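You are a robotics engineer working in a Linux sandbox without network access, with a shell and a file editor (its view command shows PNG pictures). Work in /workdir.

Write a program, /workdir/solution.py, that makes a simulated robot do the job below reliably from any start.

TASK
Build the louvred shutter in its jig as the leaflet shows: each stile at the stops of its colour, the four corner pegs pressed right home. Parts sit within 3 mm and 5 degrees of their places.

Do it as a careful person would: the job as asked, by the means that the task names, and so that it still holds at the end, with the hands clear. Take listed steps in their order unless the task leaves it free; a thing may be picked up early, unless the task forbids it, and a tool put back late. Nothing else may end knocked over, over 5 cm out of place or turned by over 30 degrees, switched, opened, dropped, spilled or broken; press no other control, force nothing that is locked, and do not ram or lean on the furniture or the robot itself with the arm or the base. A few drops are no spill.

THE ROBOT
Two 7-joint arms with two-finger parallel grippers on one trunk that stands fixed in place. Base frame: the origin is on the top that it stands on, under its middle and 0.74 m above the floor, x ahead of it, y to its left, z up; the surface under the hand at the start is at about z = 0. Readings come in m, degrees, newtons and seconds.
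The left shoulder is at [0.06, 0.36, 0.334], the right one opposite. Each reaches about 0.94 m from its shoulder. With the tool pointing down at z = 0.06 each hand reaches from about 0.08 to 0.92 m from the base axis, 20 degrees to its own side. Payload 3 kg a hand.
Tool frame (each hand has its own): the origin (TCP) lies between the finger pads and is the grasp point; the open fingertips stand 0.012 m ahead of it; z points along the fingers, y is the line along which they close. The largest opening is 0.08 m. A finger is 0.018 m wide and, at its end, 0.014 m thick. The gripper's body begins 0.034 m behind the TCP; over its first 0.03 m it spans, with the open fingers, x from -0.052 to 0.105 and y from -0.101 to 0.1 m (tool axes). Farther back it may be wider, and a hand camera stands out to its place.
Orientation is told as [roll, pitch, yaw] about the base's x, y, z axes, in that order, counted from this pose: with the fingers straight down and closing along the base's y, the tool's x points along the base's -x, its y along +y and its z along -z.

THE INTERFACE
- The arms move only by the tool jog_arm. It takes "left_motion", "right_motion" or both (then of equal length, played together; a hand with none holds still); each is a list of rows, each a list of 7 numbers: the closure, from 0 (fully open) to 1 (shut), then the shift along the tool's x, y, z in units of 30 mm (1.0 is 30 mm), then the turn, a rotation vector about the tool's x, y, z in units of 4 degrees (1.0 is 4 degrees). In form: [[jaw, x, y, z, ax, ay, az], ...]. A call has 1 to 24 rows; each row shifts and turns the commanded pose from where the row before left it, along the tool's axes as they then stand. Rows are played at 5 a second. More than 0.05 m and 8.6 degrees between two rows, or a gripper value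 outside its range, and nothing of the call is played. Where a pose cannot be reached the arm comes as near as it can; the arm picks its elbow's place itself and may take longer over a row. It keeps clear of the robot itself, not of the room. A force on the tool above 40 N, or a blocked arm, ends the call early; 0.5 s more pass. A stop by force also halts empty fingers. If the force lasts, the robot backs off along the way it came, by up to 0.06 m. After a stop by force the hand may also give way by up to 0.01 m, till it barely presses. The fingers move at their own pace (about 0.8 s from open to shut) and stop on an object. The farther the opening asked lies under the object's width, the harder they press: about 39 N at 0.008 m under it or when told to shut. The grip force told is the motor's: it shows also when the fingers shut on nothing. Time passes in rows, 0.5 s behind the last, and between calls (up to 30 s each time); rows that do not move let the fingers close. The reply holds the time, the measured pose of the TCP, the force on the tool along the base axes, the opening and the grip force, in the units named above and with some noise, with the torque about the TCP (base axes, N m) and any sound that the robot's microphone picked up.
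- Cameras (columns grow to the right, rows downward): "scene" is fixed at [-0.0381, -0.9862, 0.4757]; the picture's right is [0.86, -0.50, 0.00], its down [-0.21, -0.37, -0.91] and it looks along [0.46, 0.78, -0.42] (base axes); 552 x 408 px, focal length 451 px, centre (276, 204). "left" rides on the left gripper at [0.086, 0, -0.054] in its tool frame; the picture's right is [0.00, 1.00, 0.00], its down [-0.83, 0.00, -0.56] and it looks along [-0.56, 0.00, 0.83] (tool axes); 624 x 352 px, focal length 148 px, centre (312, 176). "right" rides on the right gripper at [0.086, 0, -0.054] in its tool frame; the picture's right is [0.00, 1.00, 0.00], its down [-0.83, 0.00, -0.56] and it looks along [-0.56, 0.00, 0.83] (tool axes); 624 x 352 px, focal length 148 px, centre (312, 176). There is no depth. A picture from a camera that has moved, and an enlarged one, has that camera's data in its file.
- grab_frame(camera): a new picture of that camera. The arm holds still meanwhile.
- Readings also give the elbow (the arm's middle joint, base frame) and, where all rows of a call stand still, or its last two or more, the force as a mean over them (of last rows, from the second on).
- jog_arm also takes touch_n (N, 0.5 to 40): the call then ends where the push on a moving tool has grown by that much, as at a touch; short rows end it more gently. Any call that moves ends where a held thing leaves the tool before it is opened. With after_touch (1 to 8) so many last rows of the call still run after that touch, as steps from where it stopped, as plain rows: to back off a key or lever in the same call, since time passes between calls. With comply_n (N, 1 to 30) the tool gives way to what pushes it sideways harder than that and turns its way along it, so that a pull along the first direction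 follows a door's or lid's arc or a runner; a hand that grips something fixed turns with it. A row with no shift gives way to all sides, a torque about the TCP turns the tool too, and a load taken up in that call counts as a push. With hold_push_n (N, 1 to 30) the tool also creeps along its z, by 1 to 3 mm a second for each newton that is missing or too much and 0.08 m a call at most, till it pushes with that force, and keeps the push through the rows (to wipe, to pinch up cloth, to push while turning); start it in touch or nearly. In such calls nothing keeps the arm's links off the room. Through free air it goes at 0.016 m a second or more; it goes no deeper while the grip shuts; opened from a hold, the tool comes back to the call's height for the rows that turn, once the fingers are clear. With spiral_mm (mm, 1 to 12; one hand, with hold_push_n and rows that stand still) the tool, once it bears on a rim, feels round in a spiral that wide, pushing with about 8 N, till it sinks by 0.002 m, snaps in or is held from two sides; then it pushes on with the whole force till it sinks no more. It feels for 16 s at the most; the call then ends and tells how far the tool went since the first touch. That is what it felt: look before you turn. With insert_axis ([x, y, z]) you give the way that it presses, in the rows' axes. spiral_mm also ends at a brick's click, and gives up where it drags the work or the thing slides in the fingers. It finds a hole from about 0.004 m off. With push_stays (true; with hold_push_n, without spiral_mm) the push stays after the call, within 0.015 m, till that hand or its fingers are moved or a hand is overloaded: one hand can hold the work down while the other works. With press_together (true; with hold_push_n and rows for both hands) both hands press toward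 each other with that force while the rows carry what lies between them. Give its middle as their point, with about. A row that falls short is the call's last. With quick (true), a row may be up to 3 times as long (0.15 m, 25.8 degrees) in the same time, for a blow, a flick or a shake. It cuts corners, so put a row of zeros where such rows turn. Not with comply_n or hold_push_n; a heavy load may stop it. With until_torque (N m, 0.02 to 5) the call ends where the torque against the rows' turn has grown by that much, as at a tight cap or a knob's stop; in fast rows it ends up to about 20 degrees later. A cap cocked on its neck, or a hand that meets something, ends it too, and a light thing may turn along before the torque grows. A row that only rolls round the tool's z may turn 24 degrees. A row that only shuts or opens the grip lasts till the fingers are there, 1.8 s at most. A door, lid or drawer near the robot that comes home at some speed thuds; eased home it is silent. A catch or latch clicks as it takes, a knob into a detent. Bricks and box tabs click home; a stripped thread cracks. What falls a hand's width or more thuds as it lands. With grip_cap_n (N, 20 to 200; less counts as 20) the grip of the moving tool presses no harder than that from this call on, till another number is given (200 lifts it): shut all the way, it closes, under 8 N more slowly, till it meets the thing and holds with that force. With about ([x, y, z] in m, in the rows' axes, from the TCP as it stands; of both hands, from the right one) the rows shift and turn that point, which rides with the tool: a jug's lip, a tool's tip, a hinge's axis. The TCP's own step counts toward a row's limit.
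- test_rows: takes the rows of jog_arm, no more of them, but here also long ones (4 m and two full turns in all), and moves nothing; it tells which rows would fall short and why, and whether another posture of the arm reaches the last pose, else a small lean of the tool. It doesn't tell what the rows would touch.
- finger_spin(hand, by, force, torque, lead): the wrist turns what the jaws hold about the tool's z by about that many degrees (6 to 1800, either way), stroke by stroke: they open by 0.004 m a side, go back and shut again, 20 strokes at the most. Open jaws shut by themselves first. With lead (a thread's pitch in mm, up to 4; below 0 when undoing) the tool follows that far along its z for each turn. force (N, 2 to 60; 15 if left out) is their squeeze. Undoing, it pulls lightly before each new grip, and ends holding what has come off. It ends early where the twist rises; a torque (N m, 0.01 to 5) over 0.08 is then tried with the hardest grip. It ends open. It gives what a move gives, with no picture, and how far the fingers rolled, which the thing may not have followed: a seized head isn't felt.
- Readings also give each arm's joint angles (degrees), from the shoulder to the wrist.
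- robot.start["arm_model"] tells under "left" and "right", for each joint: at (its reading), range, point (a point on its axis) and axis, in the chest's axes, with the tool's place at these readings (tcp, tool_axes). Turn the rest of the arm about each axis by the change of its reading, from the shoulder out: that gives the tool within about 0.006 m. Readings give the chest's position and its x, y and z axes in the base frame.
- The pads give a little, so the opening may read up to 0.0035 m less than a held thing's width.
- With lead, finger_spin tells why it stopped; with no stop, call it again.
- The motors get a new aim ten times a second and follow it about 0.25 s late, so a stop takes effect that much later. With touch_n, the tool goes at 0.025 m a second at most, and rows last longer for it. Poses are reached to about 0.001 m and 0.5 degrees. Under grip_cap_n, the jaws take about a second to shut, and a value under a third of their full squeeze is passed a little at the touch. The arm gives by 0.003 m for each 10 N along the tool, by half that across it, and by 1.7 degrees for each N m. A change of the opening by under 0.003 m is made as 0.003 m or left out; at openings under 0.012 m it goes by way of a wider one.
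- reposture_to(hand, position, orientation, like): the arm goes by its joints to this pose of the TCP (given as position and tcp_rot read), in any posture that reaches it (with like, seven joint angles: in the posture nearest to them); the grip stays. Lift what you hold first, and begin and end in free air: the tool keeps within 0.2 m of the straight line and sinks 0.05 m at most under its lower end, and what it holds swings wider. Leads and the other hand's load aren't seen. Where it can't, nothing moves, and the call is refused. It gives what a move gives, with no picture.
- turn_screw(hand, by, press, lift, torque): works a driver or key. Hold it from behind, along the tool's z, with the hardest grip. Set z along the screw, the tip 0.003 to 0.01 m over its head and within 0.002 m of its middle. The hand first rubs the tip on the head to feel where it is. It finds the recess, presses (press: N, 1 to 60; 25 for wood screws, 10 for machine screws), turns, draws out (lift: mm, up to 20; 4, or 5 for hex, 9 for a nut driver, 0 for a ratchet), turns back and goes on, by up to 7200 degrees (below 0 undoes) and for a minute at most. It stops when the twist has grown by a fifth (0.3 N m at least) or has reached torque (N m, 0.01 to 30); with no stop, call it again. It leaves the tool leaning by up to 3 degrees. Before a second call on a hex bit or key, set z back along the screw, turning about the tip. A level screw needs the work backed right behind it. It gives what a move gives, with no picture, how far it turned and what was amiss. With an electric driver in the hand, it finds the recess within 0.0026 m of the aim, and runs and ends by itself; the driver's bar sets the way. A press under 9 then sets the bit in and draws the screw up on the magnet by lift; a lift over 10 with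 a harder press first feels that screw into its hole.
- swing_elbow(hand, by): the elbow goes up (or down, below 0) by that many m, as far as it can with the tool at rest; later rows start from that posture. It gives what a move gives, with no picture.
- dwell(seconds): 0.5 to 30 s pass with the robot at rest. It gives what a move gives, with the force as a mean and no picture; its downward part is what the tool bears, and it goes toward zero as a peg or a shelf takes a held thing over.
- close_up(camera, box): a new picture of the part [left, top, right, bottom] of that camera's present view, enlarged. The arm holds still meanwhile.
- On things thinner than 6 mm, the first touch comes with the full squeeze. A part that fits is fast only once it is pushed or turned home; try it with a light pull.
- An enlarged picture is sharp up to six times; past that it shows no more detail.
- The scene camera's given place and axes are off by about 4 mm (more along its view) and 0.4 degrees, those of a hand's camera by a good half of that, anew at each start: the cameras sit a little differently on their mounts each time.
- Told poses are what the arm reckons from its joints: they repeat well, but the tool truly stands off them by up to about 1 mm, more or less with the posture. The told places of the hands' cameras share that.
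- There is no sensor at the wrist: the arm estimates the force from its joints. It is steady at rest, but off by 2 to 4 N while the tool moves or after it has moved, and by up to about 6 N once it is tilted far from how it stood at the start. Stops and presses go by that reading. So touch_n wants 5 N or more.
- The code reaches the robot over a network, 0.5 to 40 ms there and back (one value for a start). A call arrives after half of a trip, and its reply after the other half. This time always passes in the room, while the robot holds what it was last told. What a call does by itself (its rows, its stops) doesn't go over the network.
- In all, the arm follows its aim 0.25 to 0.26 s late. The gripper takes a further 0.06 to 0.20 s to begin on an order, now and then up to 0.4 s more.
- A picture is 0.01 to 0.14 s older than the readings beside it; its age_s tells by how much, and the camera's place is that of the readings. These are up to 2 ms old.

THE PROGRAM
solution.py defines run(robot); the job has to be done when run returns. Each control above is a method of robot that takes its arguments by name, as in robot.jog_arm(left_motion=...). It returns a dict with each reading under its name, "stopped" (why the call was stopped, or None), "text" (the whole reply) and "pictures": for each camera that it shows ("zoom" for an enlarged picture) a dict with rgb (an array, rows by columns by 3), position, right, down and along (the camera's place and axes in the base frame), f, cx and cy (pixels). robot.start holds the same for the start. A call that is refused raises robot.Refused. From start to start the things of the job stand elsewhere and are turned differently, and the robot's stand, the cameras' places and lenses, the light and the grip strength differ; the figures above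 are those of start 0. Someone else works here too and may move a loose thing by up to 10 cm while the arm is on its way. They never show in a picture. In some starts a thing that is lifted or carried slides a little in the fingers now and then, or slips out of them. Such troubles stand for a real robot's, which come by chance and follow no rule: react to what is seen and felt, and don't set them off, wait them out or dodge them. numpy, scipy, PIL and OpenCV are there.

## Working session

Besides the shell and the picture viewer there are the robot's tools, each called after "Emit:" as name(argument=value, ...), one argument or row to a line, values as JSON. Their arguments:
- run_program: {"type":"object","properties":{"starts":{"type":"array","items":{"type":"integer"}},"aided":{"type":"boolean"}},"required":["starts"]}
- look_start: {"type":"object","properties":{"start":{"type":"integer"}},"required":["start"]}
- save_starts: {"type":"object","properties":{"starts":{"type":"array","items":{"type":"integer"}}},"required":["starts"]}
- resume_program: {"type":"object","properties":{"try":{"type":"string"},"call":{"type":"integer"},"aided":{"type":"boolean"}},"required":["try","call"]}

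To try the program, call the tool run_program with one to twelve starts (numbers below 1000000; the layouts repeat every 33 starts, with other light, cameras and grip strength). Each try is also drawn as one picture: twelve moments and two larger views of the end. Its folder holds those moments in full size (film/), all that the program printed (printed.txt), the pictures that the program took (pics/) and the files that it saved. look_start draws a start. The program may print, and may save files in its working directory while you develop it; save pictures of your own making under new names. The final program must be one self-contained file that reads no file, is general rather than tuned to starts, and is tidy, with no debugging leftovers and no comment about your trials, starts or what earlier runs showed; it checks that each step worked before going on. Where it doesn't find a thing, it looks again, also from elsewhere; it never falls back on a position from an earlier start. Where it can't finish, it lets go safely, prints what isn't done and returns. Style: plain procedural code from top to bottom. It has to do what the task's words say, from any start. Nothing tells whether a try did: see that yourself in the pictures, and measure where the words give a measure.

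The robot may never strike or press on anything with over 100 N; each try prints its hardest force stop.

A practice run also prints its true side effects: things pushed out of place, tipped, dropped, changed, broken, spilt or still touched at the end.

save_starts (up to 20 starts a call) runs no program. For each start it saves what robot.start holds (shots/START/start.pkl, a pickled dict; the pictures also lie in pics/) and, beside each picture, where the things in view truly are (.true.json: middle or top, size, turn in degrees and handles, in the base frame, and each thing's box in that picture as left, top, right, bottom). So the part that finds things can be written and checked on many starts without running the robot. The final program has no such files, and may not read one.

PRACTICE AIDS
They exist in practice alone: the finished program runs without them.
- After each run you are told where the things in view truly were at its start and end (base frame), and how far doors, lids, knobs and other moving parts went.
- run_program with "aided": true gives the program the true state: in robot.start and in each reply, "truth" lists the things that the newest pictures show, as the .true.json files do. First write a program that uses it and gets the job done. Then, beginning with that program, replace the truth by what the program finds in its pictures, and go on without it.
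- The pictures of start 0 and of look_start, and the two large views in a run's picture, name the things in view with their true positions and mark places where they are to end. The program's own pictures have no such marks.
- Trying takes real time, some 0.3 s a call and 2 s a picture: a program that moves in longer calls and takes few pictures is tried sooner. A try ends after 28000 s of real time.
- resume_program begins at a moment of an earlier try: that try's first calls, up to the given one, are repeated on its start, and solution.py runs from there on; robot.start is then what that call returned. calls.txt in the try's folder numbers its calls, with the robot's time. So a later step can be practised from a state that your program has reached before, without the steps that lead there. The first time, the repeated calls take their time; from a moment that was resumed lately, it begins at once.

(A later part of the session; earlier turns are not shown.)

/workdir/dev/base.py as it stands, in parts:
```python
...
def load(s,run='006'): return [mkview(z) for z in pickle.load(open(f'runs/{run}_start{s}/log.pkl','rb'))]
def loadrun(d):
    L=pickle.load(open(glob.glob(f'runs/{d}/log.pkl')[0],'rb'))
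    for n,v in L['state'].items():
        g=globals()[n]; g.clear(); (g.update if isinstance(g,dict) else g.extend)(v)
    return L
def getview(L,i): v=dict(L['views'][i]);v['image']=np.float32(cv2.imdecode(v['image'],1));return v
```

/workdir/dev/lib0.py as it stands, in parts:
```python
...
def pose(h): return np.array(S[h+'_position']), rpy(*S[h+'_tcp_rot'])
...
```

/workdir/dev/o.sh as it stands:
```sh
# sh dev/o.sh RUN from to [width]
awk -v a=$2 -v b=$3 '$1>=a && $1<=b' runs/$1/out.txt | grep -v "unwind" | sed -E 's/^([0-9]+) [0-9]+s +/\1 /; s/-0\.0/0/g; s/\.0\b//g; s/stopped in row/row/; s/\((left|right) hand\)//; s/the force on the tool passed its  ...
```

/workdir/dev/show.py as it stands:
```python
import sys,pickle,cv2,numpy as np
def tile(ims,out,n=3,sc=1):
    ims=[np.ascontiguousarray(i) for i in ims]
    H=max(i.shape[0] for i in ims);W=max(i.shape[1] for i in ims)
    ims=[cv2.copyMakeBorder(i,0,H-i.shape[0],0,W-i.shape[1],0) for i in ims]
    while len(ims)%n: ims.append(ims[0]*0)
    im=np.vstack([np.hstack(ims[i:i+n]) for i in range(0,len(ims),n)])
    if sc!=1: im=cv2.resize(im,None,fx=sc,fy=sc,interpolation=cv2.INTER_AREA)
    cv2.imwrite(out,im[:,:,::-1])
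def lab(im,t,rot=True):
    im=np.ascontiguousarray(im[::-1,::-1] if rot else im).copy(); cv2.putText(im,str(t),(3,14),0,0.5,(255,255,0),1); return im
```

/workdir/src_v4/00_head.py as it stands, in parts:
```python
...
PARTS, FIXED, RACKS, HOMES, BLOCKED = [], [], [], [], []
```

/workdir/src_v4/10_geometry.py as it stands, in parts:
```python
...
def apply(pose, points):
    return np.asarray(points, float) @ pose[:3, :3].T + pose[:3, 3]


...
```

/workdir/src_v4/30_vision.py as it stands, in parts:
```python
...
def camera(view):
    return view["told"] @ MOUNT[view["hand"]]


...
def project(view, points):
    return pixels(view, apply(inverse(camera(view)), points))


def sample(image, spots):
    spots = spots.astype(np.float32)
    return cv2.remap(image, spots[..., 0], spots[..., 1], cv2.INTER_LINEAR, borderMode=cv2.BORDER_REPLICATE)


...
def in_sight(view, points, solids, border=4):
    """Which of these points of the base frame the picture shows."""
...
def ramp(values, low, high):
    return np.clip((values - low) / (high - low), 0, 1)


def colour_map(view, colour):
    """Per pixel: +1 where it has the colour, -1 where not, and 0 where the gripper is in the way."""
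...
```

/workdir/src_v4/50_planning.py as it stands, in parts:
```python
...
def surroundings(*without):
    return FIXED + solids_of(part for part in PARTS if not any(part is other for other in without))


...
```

View /workdir/v/a.png

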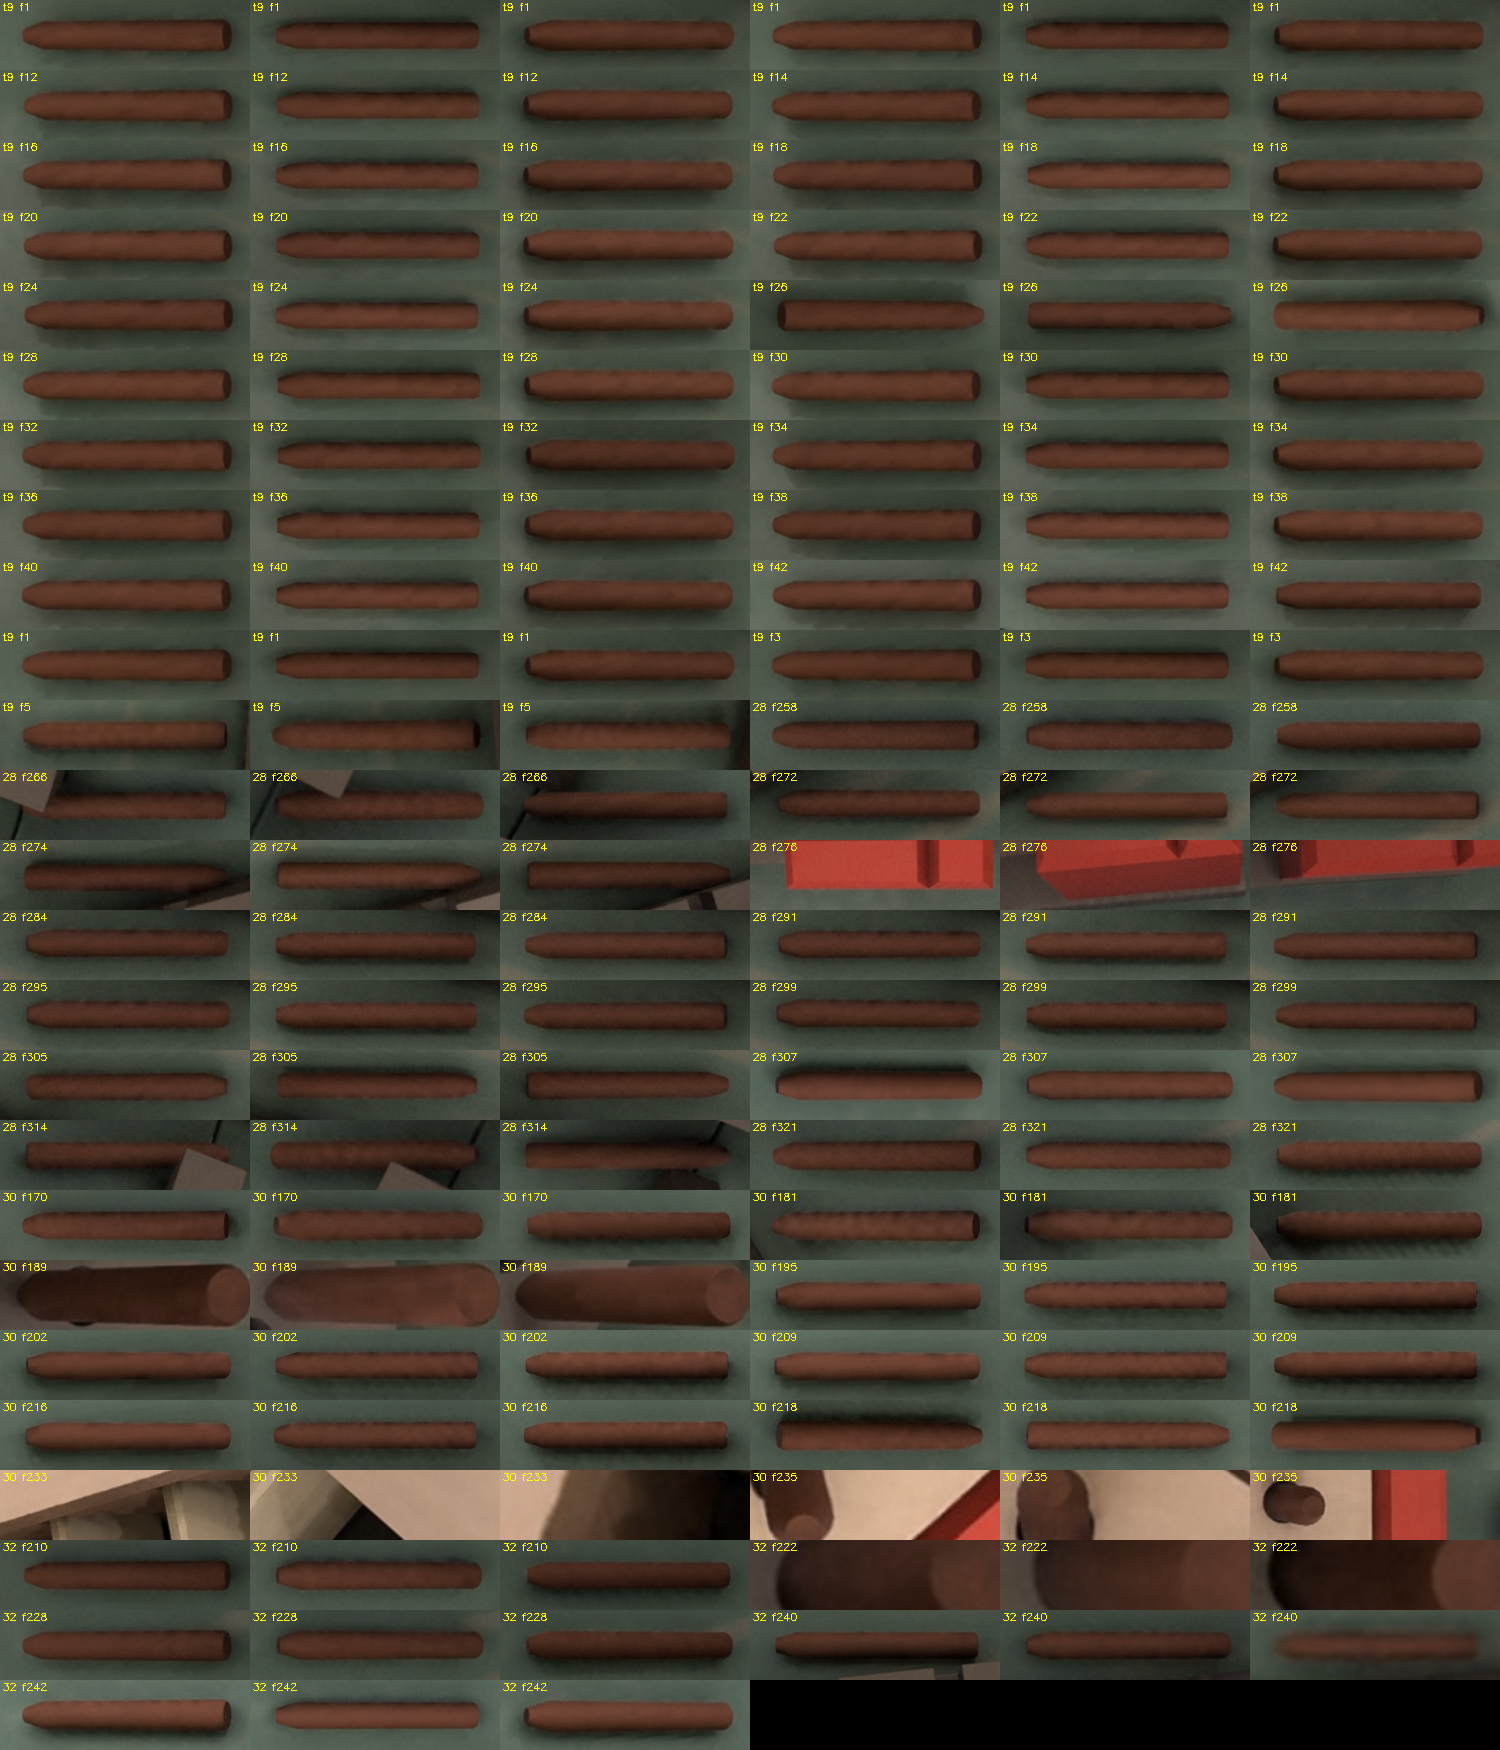

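```bash
cd /workdir && cat > dev/t10.py <<'E'
exec(open('dev/base.py').read())
def taper(view, pose):
    axis = apply(pose, [(0, 0, z) for z in np.linspace(-0.004, 0.064, 136)])
    across = np.cross(pose[:3, 2], camera(view)[:3, 3] - pose[:3, 3])
    strip = axis[:, None] + np.linspace(-0.006, 0.006, 25)[:, None] * across / np.linalg.norm(across)
    width = (sample(colour_map(view, "peg"), project(view, strip)) + 1).mean(1)
    share = np.clip(width / (np.median(width) + 1e-6), 0, 1)
    partly = share * (1 - share)
    return partly[:28].sum() - partly[-28:].sum(), np.median(width), in_sight(view, axis, surroundings()).mean()
def taper2(view, pose):
    axis = apply(pose, [(0, 0, z) for z in np.linspace(-0.004, 0.064, 136)])
    across = np.cross(pose[:3, 2], camera(view)[:3, 3] - pose[:3, 3])
    strip = axis[:, None] + np.linspace(-0.006, 0.006, 25)[:, None] * across / np.linalg.norm(across)
    red,green,blue=np.moveaxis(sample(view['image'], project(view, strip)),2,0)
    warm=(red-green)/(red+green+blue+6)
    width=ramp(warm/np.median(warm[:,12]),0.3,0.6).mean(1)
    out=[]
    for w in (width[:40],width[:-41:-1]):
        w=w/np.median(w[26:]);  out.append(((w>0.25)&(w<0.85)).sum())
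    return out[0]-out[1]
rev={('024_start9',26),('028_start28',274),('028_start28',305),('028_start28',314),('028_start30',218)}
last=None
for d,i in pickle.load(open('v/pegcases.pkl','rb')):
    if d!=last: L=loadrun(d);last=d
    f=L['fits'][i];T=f[6];PARTS[:]=[]
    vs=[getview(L,j) for j in f[0][:3]]
    r=np.array([taper(v,T) for v in vs])
    print(d,i,'REV' if (d,i) in rev else '   ',r[:,0],r[:,1],r[:,2],[taper2(v,T) for v in vs])
E
python3 dev/t10.py 2>&1 | sed 's/np.int64//g'
```

```text
023_start9 1     [1.93 1.67 0.82] [1.19 1.19 1.19] [1. 1. 1.] [(7), (8), (4)]
024_start9 1     [2.05 1.58 0.82] [1.19 1.19 1.19] [1. 1. 1.] [(9), (6), (4)]
024_start9 12     [1.91 1.44 0.68] [1.18 1.19 1.17] [1. 1. 1.] [(7), (6), (3)]
024_start9 14     [2.08 1.47 0.96] [1.18 1.19 1.18] [1. 1. 1.] [(8), (7), (5)]
024_start9 16     [1.99 1.46 0.93] [1.18 1.18 1.18] [1. 1. 1.] [(8), (7), (5)]
024_start9 18     [2.05 1.32 0.93] [1.19 1.18 1.19] [1. 1. 1.] [(7), (6), (5)]
024_start9 20     [2.06 1.43 0.73] [1.17 1.19 1.18] [1. 1. 1.] [(7), (8), (6)]
024_start9 22     [1.79 1.56 0.85] [1.17 1.18 1.18] [1. 1. 1.] [(7), (6), (6)]
024_start9 24     [1.88 1.33 0.94] [1.19 1.18 1.18] [1. 1. 1.] [(8), (6), (5)]
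024_start9 26 REV [-2.04 -1.38 -0.73] [1.19 1.19 1.19] [1. 1. 1.] [(-7), (-6), (-6)]
024_start9 28     [2.05 1.41 0.71] [1.19 1.18 1.19] [1. 1. 1.] [(7), (6), (6)]
024_start9 30     [2.11 1.49 0.69] [1.17 1.19 1.19] [1. 1. 1.] [(8), (5), (5)]
024_start9 32     [1.85 1.41 0.91] [1.19 1.18 1.2 ] [1. 1. 1.] [(7), (5), (6)]
024_start9 34     [1.99 1.55 0.78] [1.19 1.18 1.19] [1. 1. 1.] [(7), (5), (6)]
024_start9 36     [1.99 1.32 0.8 ] [1.19 1.18 1.19] [1. 1. 1.] [(8), (5), (4)]
024_start9 38     [2.01 1.26 0.85] [1.19 1.18 1.19] [1. 1. 1.] [(8), (5), (6)]
024_start9 40     [2.13 1.42 0.69] [1.19 1.18 1.19] [1. 1. 1.] [(8), (7), (5)]
024_start9 42     [2.16 1.53 1.27] [1.19 1.18 1.19] [1. 1. 1.] [(8), (6), (5)]
025_start9 1     [2.   1.59 0.95] [1.19 1.19 1.19] [1. 1. 1.] [(8), (5), (6)]
025_start9 3     [1.9  1.56 0.78] [1.2  1.19 1.19] [1. 1. 1.] [(5), (8), (5)]
025_start9 5     [2.02 1.65 1.22] [1.19 1.18 1.19] [1. 1. 1.] [(9), (7), (5)]
028_start28 258     [1.94 0.81 1.22] [1.16 1.16 1.18] [1. 1. 1.] [(7), (4), (7)]
028_start28 266     [3.25 0.78 1.35] [1.18 1.14 1.19] [1. 1. 1.] [(18), (9), (10)]
028_start28 272     [1.22 1.5  1.84] [1.17 1.19 1.13] [1. 1. 1.] [(6), (8), (8)]
028_start28 274 REV [-0.82 -1.33 -1.77] [1.18 1.18 1.18] [1. 1. 1.] [(-3), (-7), (-9)]
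028_start28 276     [ 0.04 -0.42 -2.19] [0.08 0.11 0.11] [0.11 0.82 0.82] [(1), (12), (-15)]
028_start28 284     [1.02 1.52 2.04] [1.15 1.17 1.16] [1. 1. 1.] [(6), (6), (7)]
028_start28 291     [1.12 1.76 2.05] [1.14 1.17 1.14] [1. 1. 1.] [(5), (6), (9)]
028_start28 295     [1.13 1.45 1.83] [1.13 1.17 1.15] [1. 1. 1.] [(7), (6), (8)]
028_start28 299     [0.84 1.61 1.8 ] [1.15 1.18 1.15] [1. 1. 1.] [(5), (6), (8)]
028_start28 305 REV [-1.01 -1.49 -1.83] [1.14 1.17 1.14] [1. 1. 1.] [(-6), (-6), (-8)]
028_start28 307     [0.85 1.1  1.81] [1.19 1.16 1.15] [1. 1. 1.] [(6), (5), (8)]
028_start28 314 REV [-4.77 -0.74 -1.43] [1.18 1.15 1.19] [1. 1. 1.] [(-4), (-6), (-11)]
028_start28 321     [1.94 1.26 0.9 ] [1.16 1.16 1.18] [1. 1. 1.] [(8), (6), (6)]
028_start30 170     [1.94 0.45 1.29] [1.18 1.15 1.19] [1. 1. 1.] [(8), (6), (7)]
028_start30 181     [1.74 0.77 1.23] [1.15 1.14 1.19] [1. 1. 1.] [(8), (4), (6)]
028_start30 189     [1.84 2.49 2.49] [1.2 1.2 1.2] [1. 1. 1.] [(7), (8), (8)]
028_start30 195     [1.12 1.86 1.86] [1.15 1.18 1.19] [1. 1. 1.] [(5), (7), (8)]
028_start30 202     [1.22 1.84 1.91] [1.16 1.18 1.19] [1. 1. 1.] [(6), (6), (8)]
028_start30 209     [1.13 1.8  1.89] [1.14 1.18 1.19] [1. 1. 1.] [(6), (6), (9)]
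028_start30 216     [1.07 1.76 1.83] [1.14 1.19 1.19] [1. 1. 1.] [(5), (7), (9)]
028_start30 218 REV [-2.13 -2.03 -0.73] [1.2  1.17 1.19] [1. 1. 1.] [(-8), (-7), (-5)]
028_start30 233     [2.1  0.   1.05] [0.15 0.   1.09] [0.99 0.99 0.99] [(0), (0), (7)]
028_start30 235     [-2.73 -1.43  0.  ] [0.05 0.17 0.  ] [1. 1. 1.] [(0), (0), (2)]
028_start32 210     [2.   0.98 1.27] [1.18 1.17 1.19] [1. 1. 1.] [(7), (6), (6)]
028_start32 222     [3.14 1.6  2.47] [1.22 1.22 1.22] [1. 1. 1.] [(16), (11), (13)]
028_start32 228     [2.08 0.86 0.56] [1.17 1.17 1.19] [1. 1. 1.] [(7), (4), (5)]
028_start32 240     [1.29 1.3  0.57] [1.18 1.17 0.95] [1. 1. 1.] [(6), (5), (4)]
028_start32 242     [2.13 1.53 0.74] [1.18 1.18 1.15] [1. 1. 1.] [(7), (6), (5)]
```

```bash
cd /workdir && python3 dev/sum2.py 028_start28 028_start32 028_start30 | cut -c1-520
```

```text
== runs/028_start28
  [0]@108 DROP@119 pickX@119 f55(328 265 0 -0 -0 5|0.90) f56(328 265 -0 0 -0 5|0.93) DROP@140 pickX@142 f58(330 270 -0 -0 -0 2|0.89) f59(330 270 -0 0 -0 2|0.93) p OK
  [1]@192 p DROP@202 placeX@204 f64(400 335 -0 0 -0 -3|0.88) f65(400 335 -0 -0 -0 -3|0.92) p OK
  [4]@318 p DROP@328 placeX@330 f76(331 -122 61 90 0 -179|1.00) f77(330 -122 61 90 0 -179|0.69) p p OK
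  [5]@386 p DROP@397 placeX@399 f88(350 -52 37 88 11 173|1.00) f89(349 -51 40 96 11 173|0.74) p p OK
  [6]@454 p DROP@467 placeX@469 f106(352 -126 61 91 -0 -179|0.88) f107(351 -126 61 90 0 -179|0.86) p p OK
  [7]@526 p DROP@537 placeX@539 f119(328 -290 22 91 11 174|1.00) f120(327 -290 23 89 11 174|0.77) p p c@587 OK
  [8]@598 p DROP@608 placeX@610 f139(290 -349 10 -0 -0 0|0.81) f140(290 -349 10 0 -0 0|0.68) p OK
  [9]@645 p DROP@655 placeX@657 f149(291 -409 25 93 0 177|1.00) f150(290 -408 26 90 -0 176|0.63) TF@676:the arm fell short  pickX@676 f151(293 -378 25 -89 0 177|0.82) f152(291 -408 30 -100 -0 -4|0.55) pickX@698 f158(291 -408 25 89 0 177|0.99) f159(291 -408 25 89 -0 177|0.53) pickX@723 f161(292 -408 24 88 -0 177|1.00) f162(291 -408 25 90 -0 177|0.62) pickX@744 f164(292 -408 25 90 0 177|0.81) f165(291 -408 25 89 -0 177|0.57) pickX@765 f168(291 -408 24 88 0 177|1.00) f169(293 -378 25 91 0 -3|0.52) pickX@790 f175(292 -
  [10]@849 p DROP@859 f189(326 -360 21 91 11 176|0.99) f190(328 -329 23 91 -11 -4|0.85) p p TF@910:the arm fell short  placeX@910 TF@911:the arm fell short  c@912 f206(337 -95 60 93 8 124|0.79) f207(337 -94 61 96 8 124|0.60) p f234(585 -436 2 85 0 180|1.00) f235(585 -436 4 90 0 180|0.56) p p OK
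  [13]@1058 p DROP@1068 placeX@1070 f257(452 -400 3 -99 -89 -32|0.96) f258(452 -400 3 -118 -90 -13|0.64) p p OK
  [14]@1131 p DROP@1140 placeX@1142 f265(350 -444 6 -28 -89 -128|0.72) f266(351 -444 4 177 -90 26|0.88) choose_gripX@1158 p OK
  [15]@1189 choose_gripX@1189 p DROP@1199 placeX@1201 f271(246 -411 5 156 -88 85|0.91) f272(246 -410 6 -22 -90 -98|0.72) choose_gripX@1217 choose_gripX@1217 TF@1220:the arm fell short  choose_gripX@1220 choose_gripX@1220 f273(242 -332 7 160 -88 94|0.85) f274(258 -273 5 170 -89 -96|0.62) choose_gripX@1247 choose_gripX@1247 f275(202 -94 47 179 -88 -89|0.85) f276(204 -95 46 178 -78 -91|0.20) choose_gripX@1278 pickX@1280 f283(267 -358 1 -4 -82 -72|0.88) f284(267 -358 6 -67 -89 -8|0.69) pickX@1302 f290(267 -358 1 -8 -84
  [16]@1468 choose_gripX@1468 f313(400 -422 7 117 -89 -93|0.88) f314(400 -422 4 74 -90 -50|0.73) p DROP@1502 f320(397 -410 4 -128 -89 11|0.94) f321(396 -409 3 -123 -90 5|0.77) p p OK
== runs/028_start32
  [3]@187 p c@214 OK
  [4]@219 p DROP@229 placeX@231 f43(329 -163 6 -92 -0 -178|0.90) f44(328 -163 5 -90 -0 -178|0.60) choose_gripX@248 p OK
  [5]@270 choose_gripX@270 p DROP@280 placeX@282 f53(287 -282 8 -1 0 -0|0.94) f54(287 -282 8 0 0 -0|0.77) choose_gripX@296 p OK
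  [6]@321 choose_gripX@321 p DROP@331 placeX@333 f63(297 -303 20 -0 -0 -180|0.98) f64(297 -303 20 -0 -0 -180|0.80) choose_gripX@348 p OK
  [7]@371 choose_gripX@371 p DROP@381 placeX@383 f73(288 -350 9 1 -0 0|0.97) f74(288 -350 8 0 0 0|0.77) choose_gripX@397 p OK
  [8]@422 choose_gripX@422 p DROP@432 placeX@434 f83(374 -225 16 0 -11 179|0.90) f84(374 -225 16 0 -11 179|0.84) choose_gripX@450 p OK
  [9]@474 choose_gripX@474 p DROP@484 placeX@486 f93(356 -329 24 91 -9 171|0.89) f94(357 -328 26 99 -9 171|0.71) choose_gripX@501 pickX@504 f100(357 -329 24 91 -9 171|0.98) f101(357 -328 26 99 -9 171|0.79) choose_gripX@519 pickX@522 f107(357 -329 23 91 -9 171|0.97) f108(357 -328 26 99 -9 171|0.77) choose_gripX@536 pickX@539 f114(356 -329 24 91 -9 171|0.97) f115(357 -328 26 99 -9 171|0.75) choose_gripX@553 pickX@556 f121(357 -329 24 91 -9 171|0.99) f122(357 -329 24 91 -9 171|0.93) choose_gripX@571 p p OK
  [10]@613 choose_gripX@613 f136(360 -193 4 85 -0 -179|0.98) f137(360 -164 7 98 0 2|0.82) choose_gripX@633 f138(392 -162 6 -92 -0 -179|0.96) f139(392 -163 7 -97 -0 -179|0.83) choose_gripX@656 f140(397 -192 4 85 -0 -179|0.98) f141(397 -192 5 90 -0 -179|0.84) choose_gripX@680 f142(410 -162 5 -91 -0 -179|0.97) f143(410 -163 7 -97 -0 -179|0.77) pickX@706 f149(410 -162 5 -90 -0 -179|0.98) f150(411 -192 3 -83 0 1|0.72) pickX@724 f156(410 -162 5 -91 -0 -179|0.98) f157(410 -163 7 -97 -0 -179|0.82) pickX@741 f163(410 -162 5
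  [11]@852 p DROP@862 placeX@864 f200(386 374 0 -1 0 168|0.80) f201(386 374 0 0 0 168|0.91) p OK
  [12]@905 p c@925 OK
  [13]@936 p DROP@948 placeX@950 f209(466 -378 4 159 -90 71|0.98) f210(467 -378 4 -100 -89 -30|0.67) p p c@995 OK
  [14]@1008 p DROP@1018 placeX@1020 f221(308 -485 3 0 0 -124|0.94) f222(308 -485 3 -0 0 -109|0.86) p OK
  [15]@1064 p DROP@1075 placeX@1077 f227(453 -353 4 117 -89 136|0.96) f228(453 -352 4 93 -90 160|0.82) p p OK
  [16]@1137 p DROP@1148 placeX@1150 f239(324 -330 5 -157 -88 61|0.95) TF@1163:stopped in row 12 (right hand): the arm was b f240(325 -330 4 -96 -89 -0|0.82) choose_gripX@1163 f241(485 451 5 -175 -88 -105|0.85) f242(475 390 4 88 -89 172|0.90) p TF@1221:the arm fell short  TF@1222:the arm fell short  p TF@1233:the arm fell short  TF@1234:the arm fell short  OK
== runs/028_start30
  [1]@132 p DROP@142 placeX@144 f46(353 289 -0 0 -0 -11|0.89) f47(353 289 -0 -0 -0 -11|0.91) p OK
  [2]@192 p c@216 OK
  [4]@258 p DROP@268 placeX@270 f58(292 -213 9 0 0 -0|0.95) f59(291 -213 8 -0 0 -0|0.79) p OK
  [5]@309 p DROP@318 placeX@320 f68(325 -194 4 89 -0 180|0.98) f69(324 -195 4 83 -1 179|0.75) choose_gripX@336 p OK
  [6]@361 choose_gripX@361 p DROP@371 placeX@373 f78(309 -292 24 92 -0 -177|1.00) f79(309 -292 24 91 -0 -177|0.95) choose_gripX@387 p DROP@396 f81(399 -209 9 81 -4 160|0.99) f82(399 -208 9 81 -3 160|0.75) choose_gripX@411 p p OK
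  [7]@453 choose_gripX@453 p DROP@466 placeX@468 f94(305 -332 20 -0 -0 178|0.99) f95(306 -332 19 0 -0 178|0.79) choose_gripX@483 p OK
  [8]@507 choose_gripX@507 p DROP@517 placeX@519 f104(289 -382 9 9 0 -0|0.93) f105(289 -382 9 9 0 -0|0.85) choose_gripX@533 40N@540 pickX@540 f107(289 -382 9 10 -0 0|0.94) f108(289 -382 9 10 0 -0|0.86) choose_gripX@553 p OK
  [9]@576 choose_gripX@576 p DROP@586 placeX@588 f117(289 -418 9 0 -0 0|0.91) f118(289 -418 9 -0 0 0|0.74) choose_gripX@602 p OK
  [10]@627 choose_gripX@627 f126(294 -164 6 -92 -0 180|0.96) f127(295 -164 4 -90 0 180|0.98) choose_gripX@656 TF@666:the arm fell short  f128(272 -163 4 -89 -0 180|0.97) f129(272 -163 4 -90 -0 180|0.99) choose_gripX@683 f130(249 -163 4 -90 -0 180|1.00) f131(249 -162 5 -91 -0 180|0.79) DROP@721 pickX@721 f133(250 -163 5 -90 -0 180|1.00) f134(250 -162 5 -90 -0 180|0.82) DROP@752 pickX@754 f136(250 -195 4 86 0 180|1.00) f137(250 -194 5 90 -0 180|0.90) p p c@815 c@821 OK
  [11]@832 pickX@838 40N@850 p DROP@852 placeX@854 f160(329 360 -0 0 -0 175|0.89) f161(329 359 -1 0 -0 175|0.91) p OK
  [12]@892 p c@910 c@916 OK
  [13]@921 p DROP@931 placeX@933 f169(459 -393 4 179 -90 48|0.96) f170(459 -392 4 -95 -90 -38|0.69) p p OK
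  [14]@989 p DROP@999 placeX@1001 f180(376 -451 4 -150 -88 32|0.91) f181(376 -451 4 -128 -90 10|0.75) p p OK
  [15]@1058 p DROP@1070 placeX@1072 f188(398 -477 23 0 0 -5|0.96) f189(398 -477 23 0 -0 14|0.99) p OK
  [16]@1116 p DROP@1125 placeX@1127 f194(322 -308 6 178 -85 -95|0.89) f195(315 -368 4 -72 -90 -24|0.86) pickX@1151 f201(315 -368 4 -164 -89 67|0.88) f202(315 -368 4 67 -90 -164|0.76) pickX@1175 f208(315 -368 5 -149 -88 53|0.85) f209(315 -367 4 68 -90 -164|0.80) pickX@1200 f215(320 -307 7 -176 -86 -99|0.90) f216(315 -368 4 -63 -90 -34|0.83) choose_gripX@1216 c@1233 f217(480 389 7 -134 -89 43|0.83) f218(481 451 4 105 -90 -15|0.69) p p c@1282 c@1288 press_pegX@1306 press_pegX@1316 press_pegX@1327 f232(|0.00) f232(|0.0
```

```bash
cd /workdir && sh dev/o.sh 028_start32 1160 1163 230 | grep -v "^1163 fit"; echo; sh dev/o.sh 028_start32 1205 1250 230 | grep -v "settled\|fit#"; echo; sh dev/o.sh 028_start28 895 914 230 | grep -v "settled\|fit#"
```

```text
1161 play r 13 [331.5 -292 132.2 0 20 60] err (0.4 0 -0.2 0.5 -0.2 0.4) F [0.5, -0.5, -0.9] o 79.8   
1163 play r 13 [291.1 -238.3 110.6 0 50 120] err (2.2 -1.8 0.7 1.4 0.6 -2.1) F [-0.4, 0.6, -0.7] o 79.8  row 12 : the arm was blocked (arm near the robot's body) 
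1163 TRAVELFAIL row 12 : the arm was blocked (arm near the robot's body); the commanded pose is now the measured one [291.1 -238.3 110.6 0 50 120]
1163 <spot_fallen None
1163 <search None
1163 >choose_grip peg[325.3 -330 3.8 -95.7 -89.2 -0.4] [-97 -150 15 0 0 0]
1163 <choose_grip None
1163 >fish_out  peg[325.3 -330 3.8 -95.7 -89.2 -0.4]

1205 play l 4 [478.2 409.2 12.5 0 0 79.7] err (0 0 0 0 0 0) F [-1.5, 0.3, 1] o 6.7   
1206 play l 11 [478.2 409.2 62.5 0 0 79.7] err (0.5 -0.2 -0.3 0 0 0) F [-1.8, 1.2, 1.9] o 6.7   
1206 <pick True
1208 play l 40 [379.5 14.1 198.7 -27.2 -41.6 -71.1] err (0.1 -0.3 -1.1 -0.2 0 0.1) F [-4.4, 1.8, -0.4] o 6.7   q[ -28   46   62  118 -163  -33  107]
1209 >choose_grip peg[373 22.1 179.8 12.3 -47.5 92.1] [-97 -150 15 0 0 0]
1209 <choose_grip <right,[0 0 63 0 30 -60],[0 0 0 0 0 90]>
1209 >pick  right peg[373 22.1 179.8 12.3 -47.5 92.1] [0 0 63 0 30 -60]
1210 play r 18 [396.5 -47.7 244.4 45.7 6.8 53.1] err (-1.7 -0.1 0.7 -0.1 0 0.1) F [0.8, -0.9, -1.9] o 20.1   q[ 18   6  10 128  38  78 -41]
1212 play r 7 [392.5 -38.2 234.8 45.6 6.8 53] err (-1.5 -0.6 0.8 0 0.1 0.2) F [0.9, -0.3, -0.9] o 20.1 {'touch_n': 12}  
1216 play r 9 [387.5 -23.3 221 45.6 6.8 53] err (0.4 -0.3 -0.1 0.1 0 -0.3) F [1.2, -0.4, -0.9] o 20.1 {'touch_n': 12}  
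1217 play r 4 [387.5 -23.3 221 45.6 6.8 53] err (0.3 -0.3 -0.1 0.1 0 -0.3) F [0.5, -0.7, -0.4] o 6.5   
1218 play l 4 [379.5 14.1 198.7 -27.2 -41.6 -71.1] err (0.2 -0.3 -1.3 -0.2 0 0.1) F [-4.3, 2.4, 0] o 13.7   
1219 play l 9 [389.2 42.4 225.2 -27.2 -41.6 -71.1] err (-8.8 -23.2 -23.2 -0.2 0 0.6) F [-3.7, 2.1, -0.3] o 13.7  the arm fell short 
1220 play r 11 [399.4 -58.9 254 45.6 6.8 53] err (-0.1 -0.4 0.9 0.1 0 -0.3) F [1.1, -0.4, -1.5] o 6.5   
1221 play l 18 [400 360 200 0 15 0] err (24.4 -211.8 -0.7 -30.1 -29.1 -48.1) F [-2.3, 1.6, 1.8] o 13.7  the arm fell short q[ -27   16   42  129 -152  -33  118]
1221 TRAVELFAIL the arm fell short [400 360 200 0 15 0]
1222 play l 15 [420 520 320 0 15 0] err (6.1 -366.6 -119.6 -29.5 -29.3 -47.9) F [-1, 1.9, 1] o 13.7  the arm fell short q[ -27   15   42  129 -152  -33  118]
1222 TRAVELFAIL the arm fell short [420 520 320 0 15 0]
1222 <pick True
1222 >place  right peg[384.1 -14.3 213.1 12.3 -47.5 92.2] [-97 -150 15 0 0 0] [0 0 0 0 0 90]
1223 play r 16 [237.9 -120.1 139.3 0 29.8 29.8] err (-0.3 0 0.3 0.4 0 -0.2) F [1.8, -0.2, -0.1] o 6.5   q[ 26  -5  23 155  13  59   9]
1225 play r 6 [237.8 -119.4 125 0 30.3 29.8] err (-0.4 0.1 0 0.3 -0.1 -0.2) F [2.1, -0.2, 0.4] o 6.5   
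1230 play r 19 [237.7 -119.4 82 0 30.3 29.8] err (0.4 -0.2 2.2 -0.1 0 0.1) F [-0.1, -0.4, 4.5] o 6.5 {'touch_n': 8}  
1231 play r 4 [237.7 -119.4 82 0 30.3 29.8] err (0.3 -0.2 2.3 0 -0.1 0) F [0.9, -0.2, -0.7] o 13.5   
1232 play r 10 [255.2 -109.4 116.5 0 30.3 29.8] err (-0.3 -0.1 0.5 0 -0.1 0) F [1.3, 0, 0.3] o 13.5   
1232 <place True
1232 >press_peg  right [-97 -150 15 0 0 0]
1233 play l 13 [400 360 200 0 15 0] err (27.2 -199.5 -1.2 -28.2 -29.2 -46.2) F [-1.6, 2.4, 1.8] o 13.7  the arm fell short 
1233 TRAVELFAIL the arm fell short [400 360 200 0 15 0]
1234 play l 15 [420 520 320 0 15 0] err (8.2 -354.7 -120.5 -27.5 -29.1 -45.5) F [-2, 3.1, 2] o 13.7  the arm fell short q[ -24   13   37  130 -151  -33  119]
1234 TRAVELFAIL the arm fell short [420 520 320 0 15 0]
1235 play r 9 [238.5 -119.2 127 0 6 53.5] err (0.3 -0.3 1 0.1 0.2 0.2) F [0.8, 0, 0.5] o 0   
1236 play r 6 [238.5 -119.2 112 0 6 53.5] err (0.3 0.1 0.6 0.1 0.2 0.2) F [1, -0.6, -0.2] o 0   
1238 play r 20 [238.5 -119.2 82 0 6 53.5] err (-0.3 0.3 11 -0.1 0 0) F [1.8, -0.1, -1.5] o 0 {'touch_n': 8} row 14 : TOUCH 
1239 play r 4 [238.2 -118.9 90 -0.1 6.1 53.4] err (0.8 -0.1 2.9 0.1 -0.2 0) F [1.4, -1, 8.2] o 0   
1240 play r 4 [238.2 -118.9 87 -0.1 6.1 53.4] err (1.3 -0.1 4.7 0.1 -0.2 -0.1) F [1.9, -4.4, 13.5] o 0   
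1241 play r 4 [238.3 -119.1 84 -0.1 6.1 53.4] err (1.7 0.3 6.3 0.2 -0.3 0) F [0.6, -2.9, 20.6] o 0   
1242 TEXT heard: snap
1242 play r 4 [238.2 -119.3 81 -0.1 6.1 53.4] err (2 0.5 6.1 0.3 -0.3 -0.1) F [0.9, -3.6, 19.6] o 0   
1243 play r 4 [238.2 -119.5 78 -0.1 6.1 53.4] err (2.2 0.8 8.9 0.2 -0.2 0) F [-2.4, -6.9, 31.3] o 0   
1244 play r 11 [238.5 -119.2 127 0 6 53.5] err (-0.2 -0.7 0.2 -0.1 0 0) F [0.7, -0.6, -1.2] o 0   
1244 <press_peg True
1244 <install True
1245 play l 13 [400 360 200 0 15 0] err (28.7 -187.9 -2.1 -26.4 -29.1 -44) F [-3.1, 1.4, 2.8] o 13.7  the arm fell short 
1245 TRAVELFAIL the arm fell short [400 360 200 0 15 0]
1246 play l 14 [420 520 320 0 15 0] err (9.2 -344 -122.1 -25.6 -28.9 -43.7) F [-2.7, 3.2, 2.3] o 13.7  the arm fell short 
1246 TRAVELFAIL the arm fell short [420 520 320 0 15 0]
1247 play r 19 [420 -520 320 0 15 0] err (-1.2 -0.7 0.5 -0.1 -0.2 0.1) F [2.1, -0.1, -0.4] o 0   q[-11 -18 -10 137  -9  75 -17]
1247 JIG left [334.9 29.8 0.4 -0.1 0 0.1] [-0.1 2.6 -2.3 0 0.2 -0.3]
1247 JIG right [334.6 29.8 -0.2 -0.1 0.1 0] [-1.2 -0.8 4.6 0 0.2 0.1]
1247 END cpu 742

896 play l 7 [380.6 30.8 223.3 34.9 -36.5 -158.7] err (-0.5 -0.3 -3 0.3 0.1 -0.1) F [1, 0.4, 1.6] o 18.5 {'touch_n': 12}  
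900 play l 9 [375.4 15.9 209.4 34.9 -36.5 -158.7] err (-0.1 0.1 -0.7 0.2 0 -0.1) F [3.2, 0, 4] o 18.5 {'touch_n': 12}  
901 play l 4 [375.4 15.9 209.4 34.9 -36.5 -158.7] err (0.1 0.1 -0.7 -0.2 0.3 0.1) F [3.2, -1.8, 3.6] o 5.2   
902 play r 4 [349 -17.4 229.8 -45 -20 180] err (-1.3 -0.8 0.2 -0.3 0 0.4) F [3.6, -0.6, -0.9] o 36.1   
903 play r 9 [358.7 -45.7 256.4 -45 -20 180] err (-1.5 -0.6 0.4 -0.3 0 0.4) F [4.1, 1.1, -1.6] o 36.1   
904 play l 11 [387.8 51.4 242.4 34.9 -36.5 -158.7] err (-0.1 -0.8 -0.7 -0.2 0.1 0) F [3.1, -1, 1] o 5.2   
906 play r 28 [400 -360 200 0 15 0] err (-0.5 -0.5 0.5 0.1 -0.3 0.4) F [2.5, 1.4, -0.2] o 36.1   q[ 52 -25 -54 154 -23  59  18]
908 play r 10 [420 -520 320 0 15 0] err (-1.1 -0.1 -1.1 0.2 0 0) F [3.9, 0.8, -0.5] o 36.1   
908 <pick True
908 >place  left slat[379.6 28 221.1 35 -36.3 -158.8] [0 -81.3 20.1 35 0 0] [0 0 0 0 0 0]
910 play l 37 [335 -87.9 96.1 21 -0.4 0.2] err (18.9 36.6 38.3 -1 -10.3 -40.5) F [0.8, 0.3, -0.7] o 5.2  the arm fell short q[164 -78 -91 131 -98 101  74]
910 TRAVELFAIL the arm fell short [335 -87.9 96.1 21 -0.4 0.2]
910 <place False
910 >put_down  left slat[379.6 28 221.1 35 -36.3 -158.8] <[289.6 -247.7 8.2 0 0 0.3],[289.6 -247.7 8.2 0 0 -179.7],[289.8 -281.7 8.2 0 0 0.3],[289.8 -281.7 8.2 0 0 -179.7],[289.2 -213.6 8.1 0 0 0.3],[289.2 -213.6 8.1 0 0 -179.7]>
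911 play l 35 [290.3 -315.6 119.7 0.1 -0.3 -179.5] err (64.4 231.6 13.6 -21.4 -16.7 121.8) F [2.3, 0.3, -0.8] o 5.2  the arm fell short q[ 164  -86  -90  130 -106   99   57]
911 TRAVELFAIL the arm fell short [290.3 -315.6 119.7 0.1 -0.3 -179.5]
912 play l 45 [354.7 -84 12 20.5 -9.2 -57.6] err (-0.3 0.2 73 0.1 0.1 0) F [3.5, -1.6, 0.4] o 5.2 {'touch_n': 8} row 20 : TOUCH 
912 <put_down None
913 play l 4 [354.4 -83.8 85 20.5 -9.1 -57.6] err (0 0.2 -0.3 0 0 -0.5) F [3.5, 0.6, 0.6] o 13.3   
914 play l 9 [339.4 -86.3 122 20.5 -9.1 -57.6] err (7.3 2.2 -18.2 -0.2 0.2 -0.2) F [1, 1.2, -0.6] o 13.3  the arm fell short 
914 >search  slat[366.4 -82.1 55.8 20.5 -8.8 -57.7]
914 >spot_fallen  right slat 0.3664 0821
```

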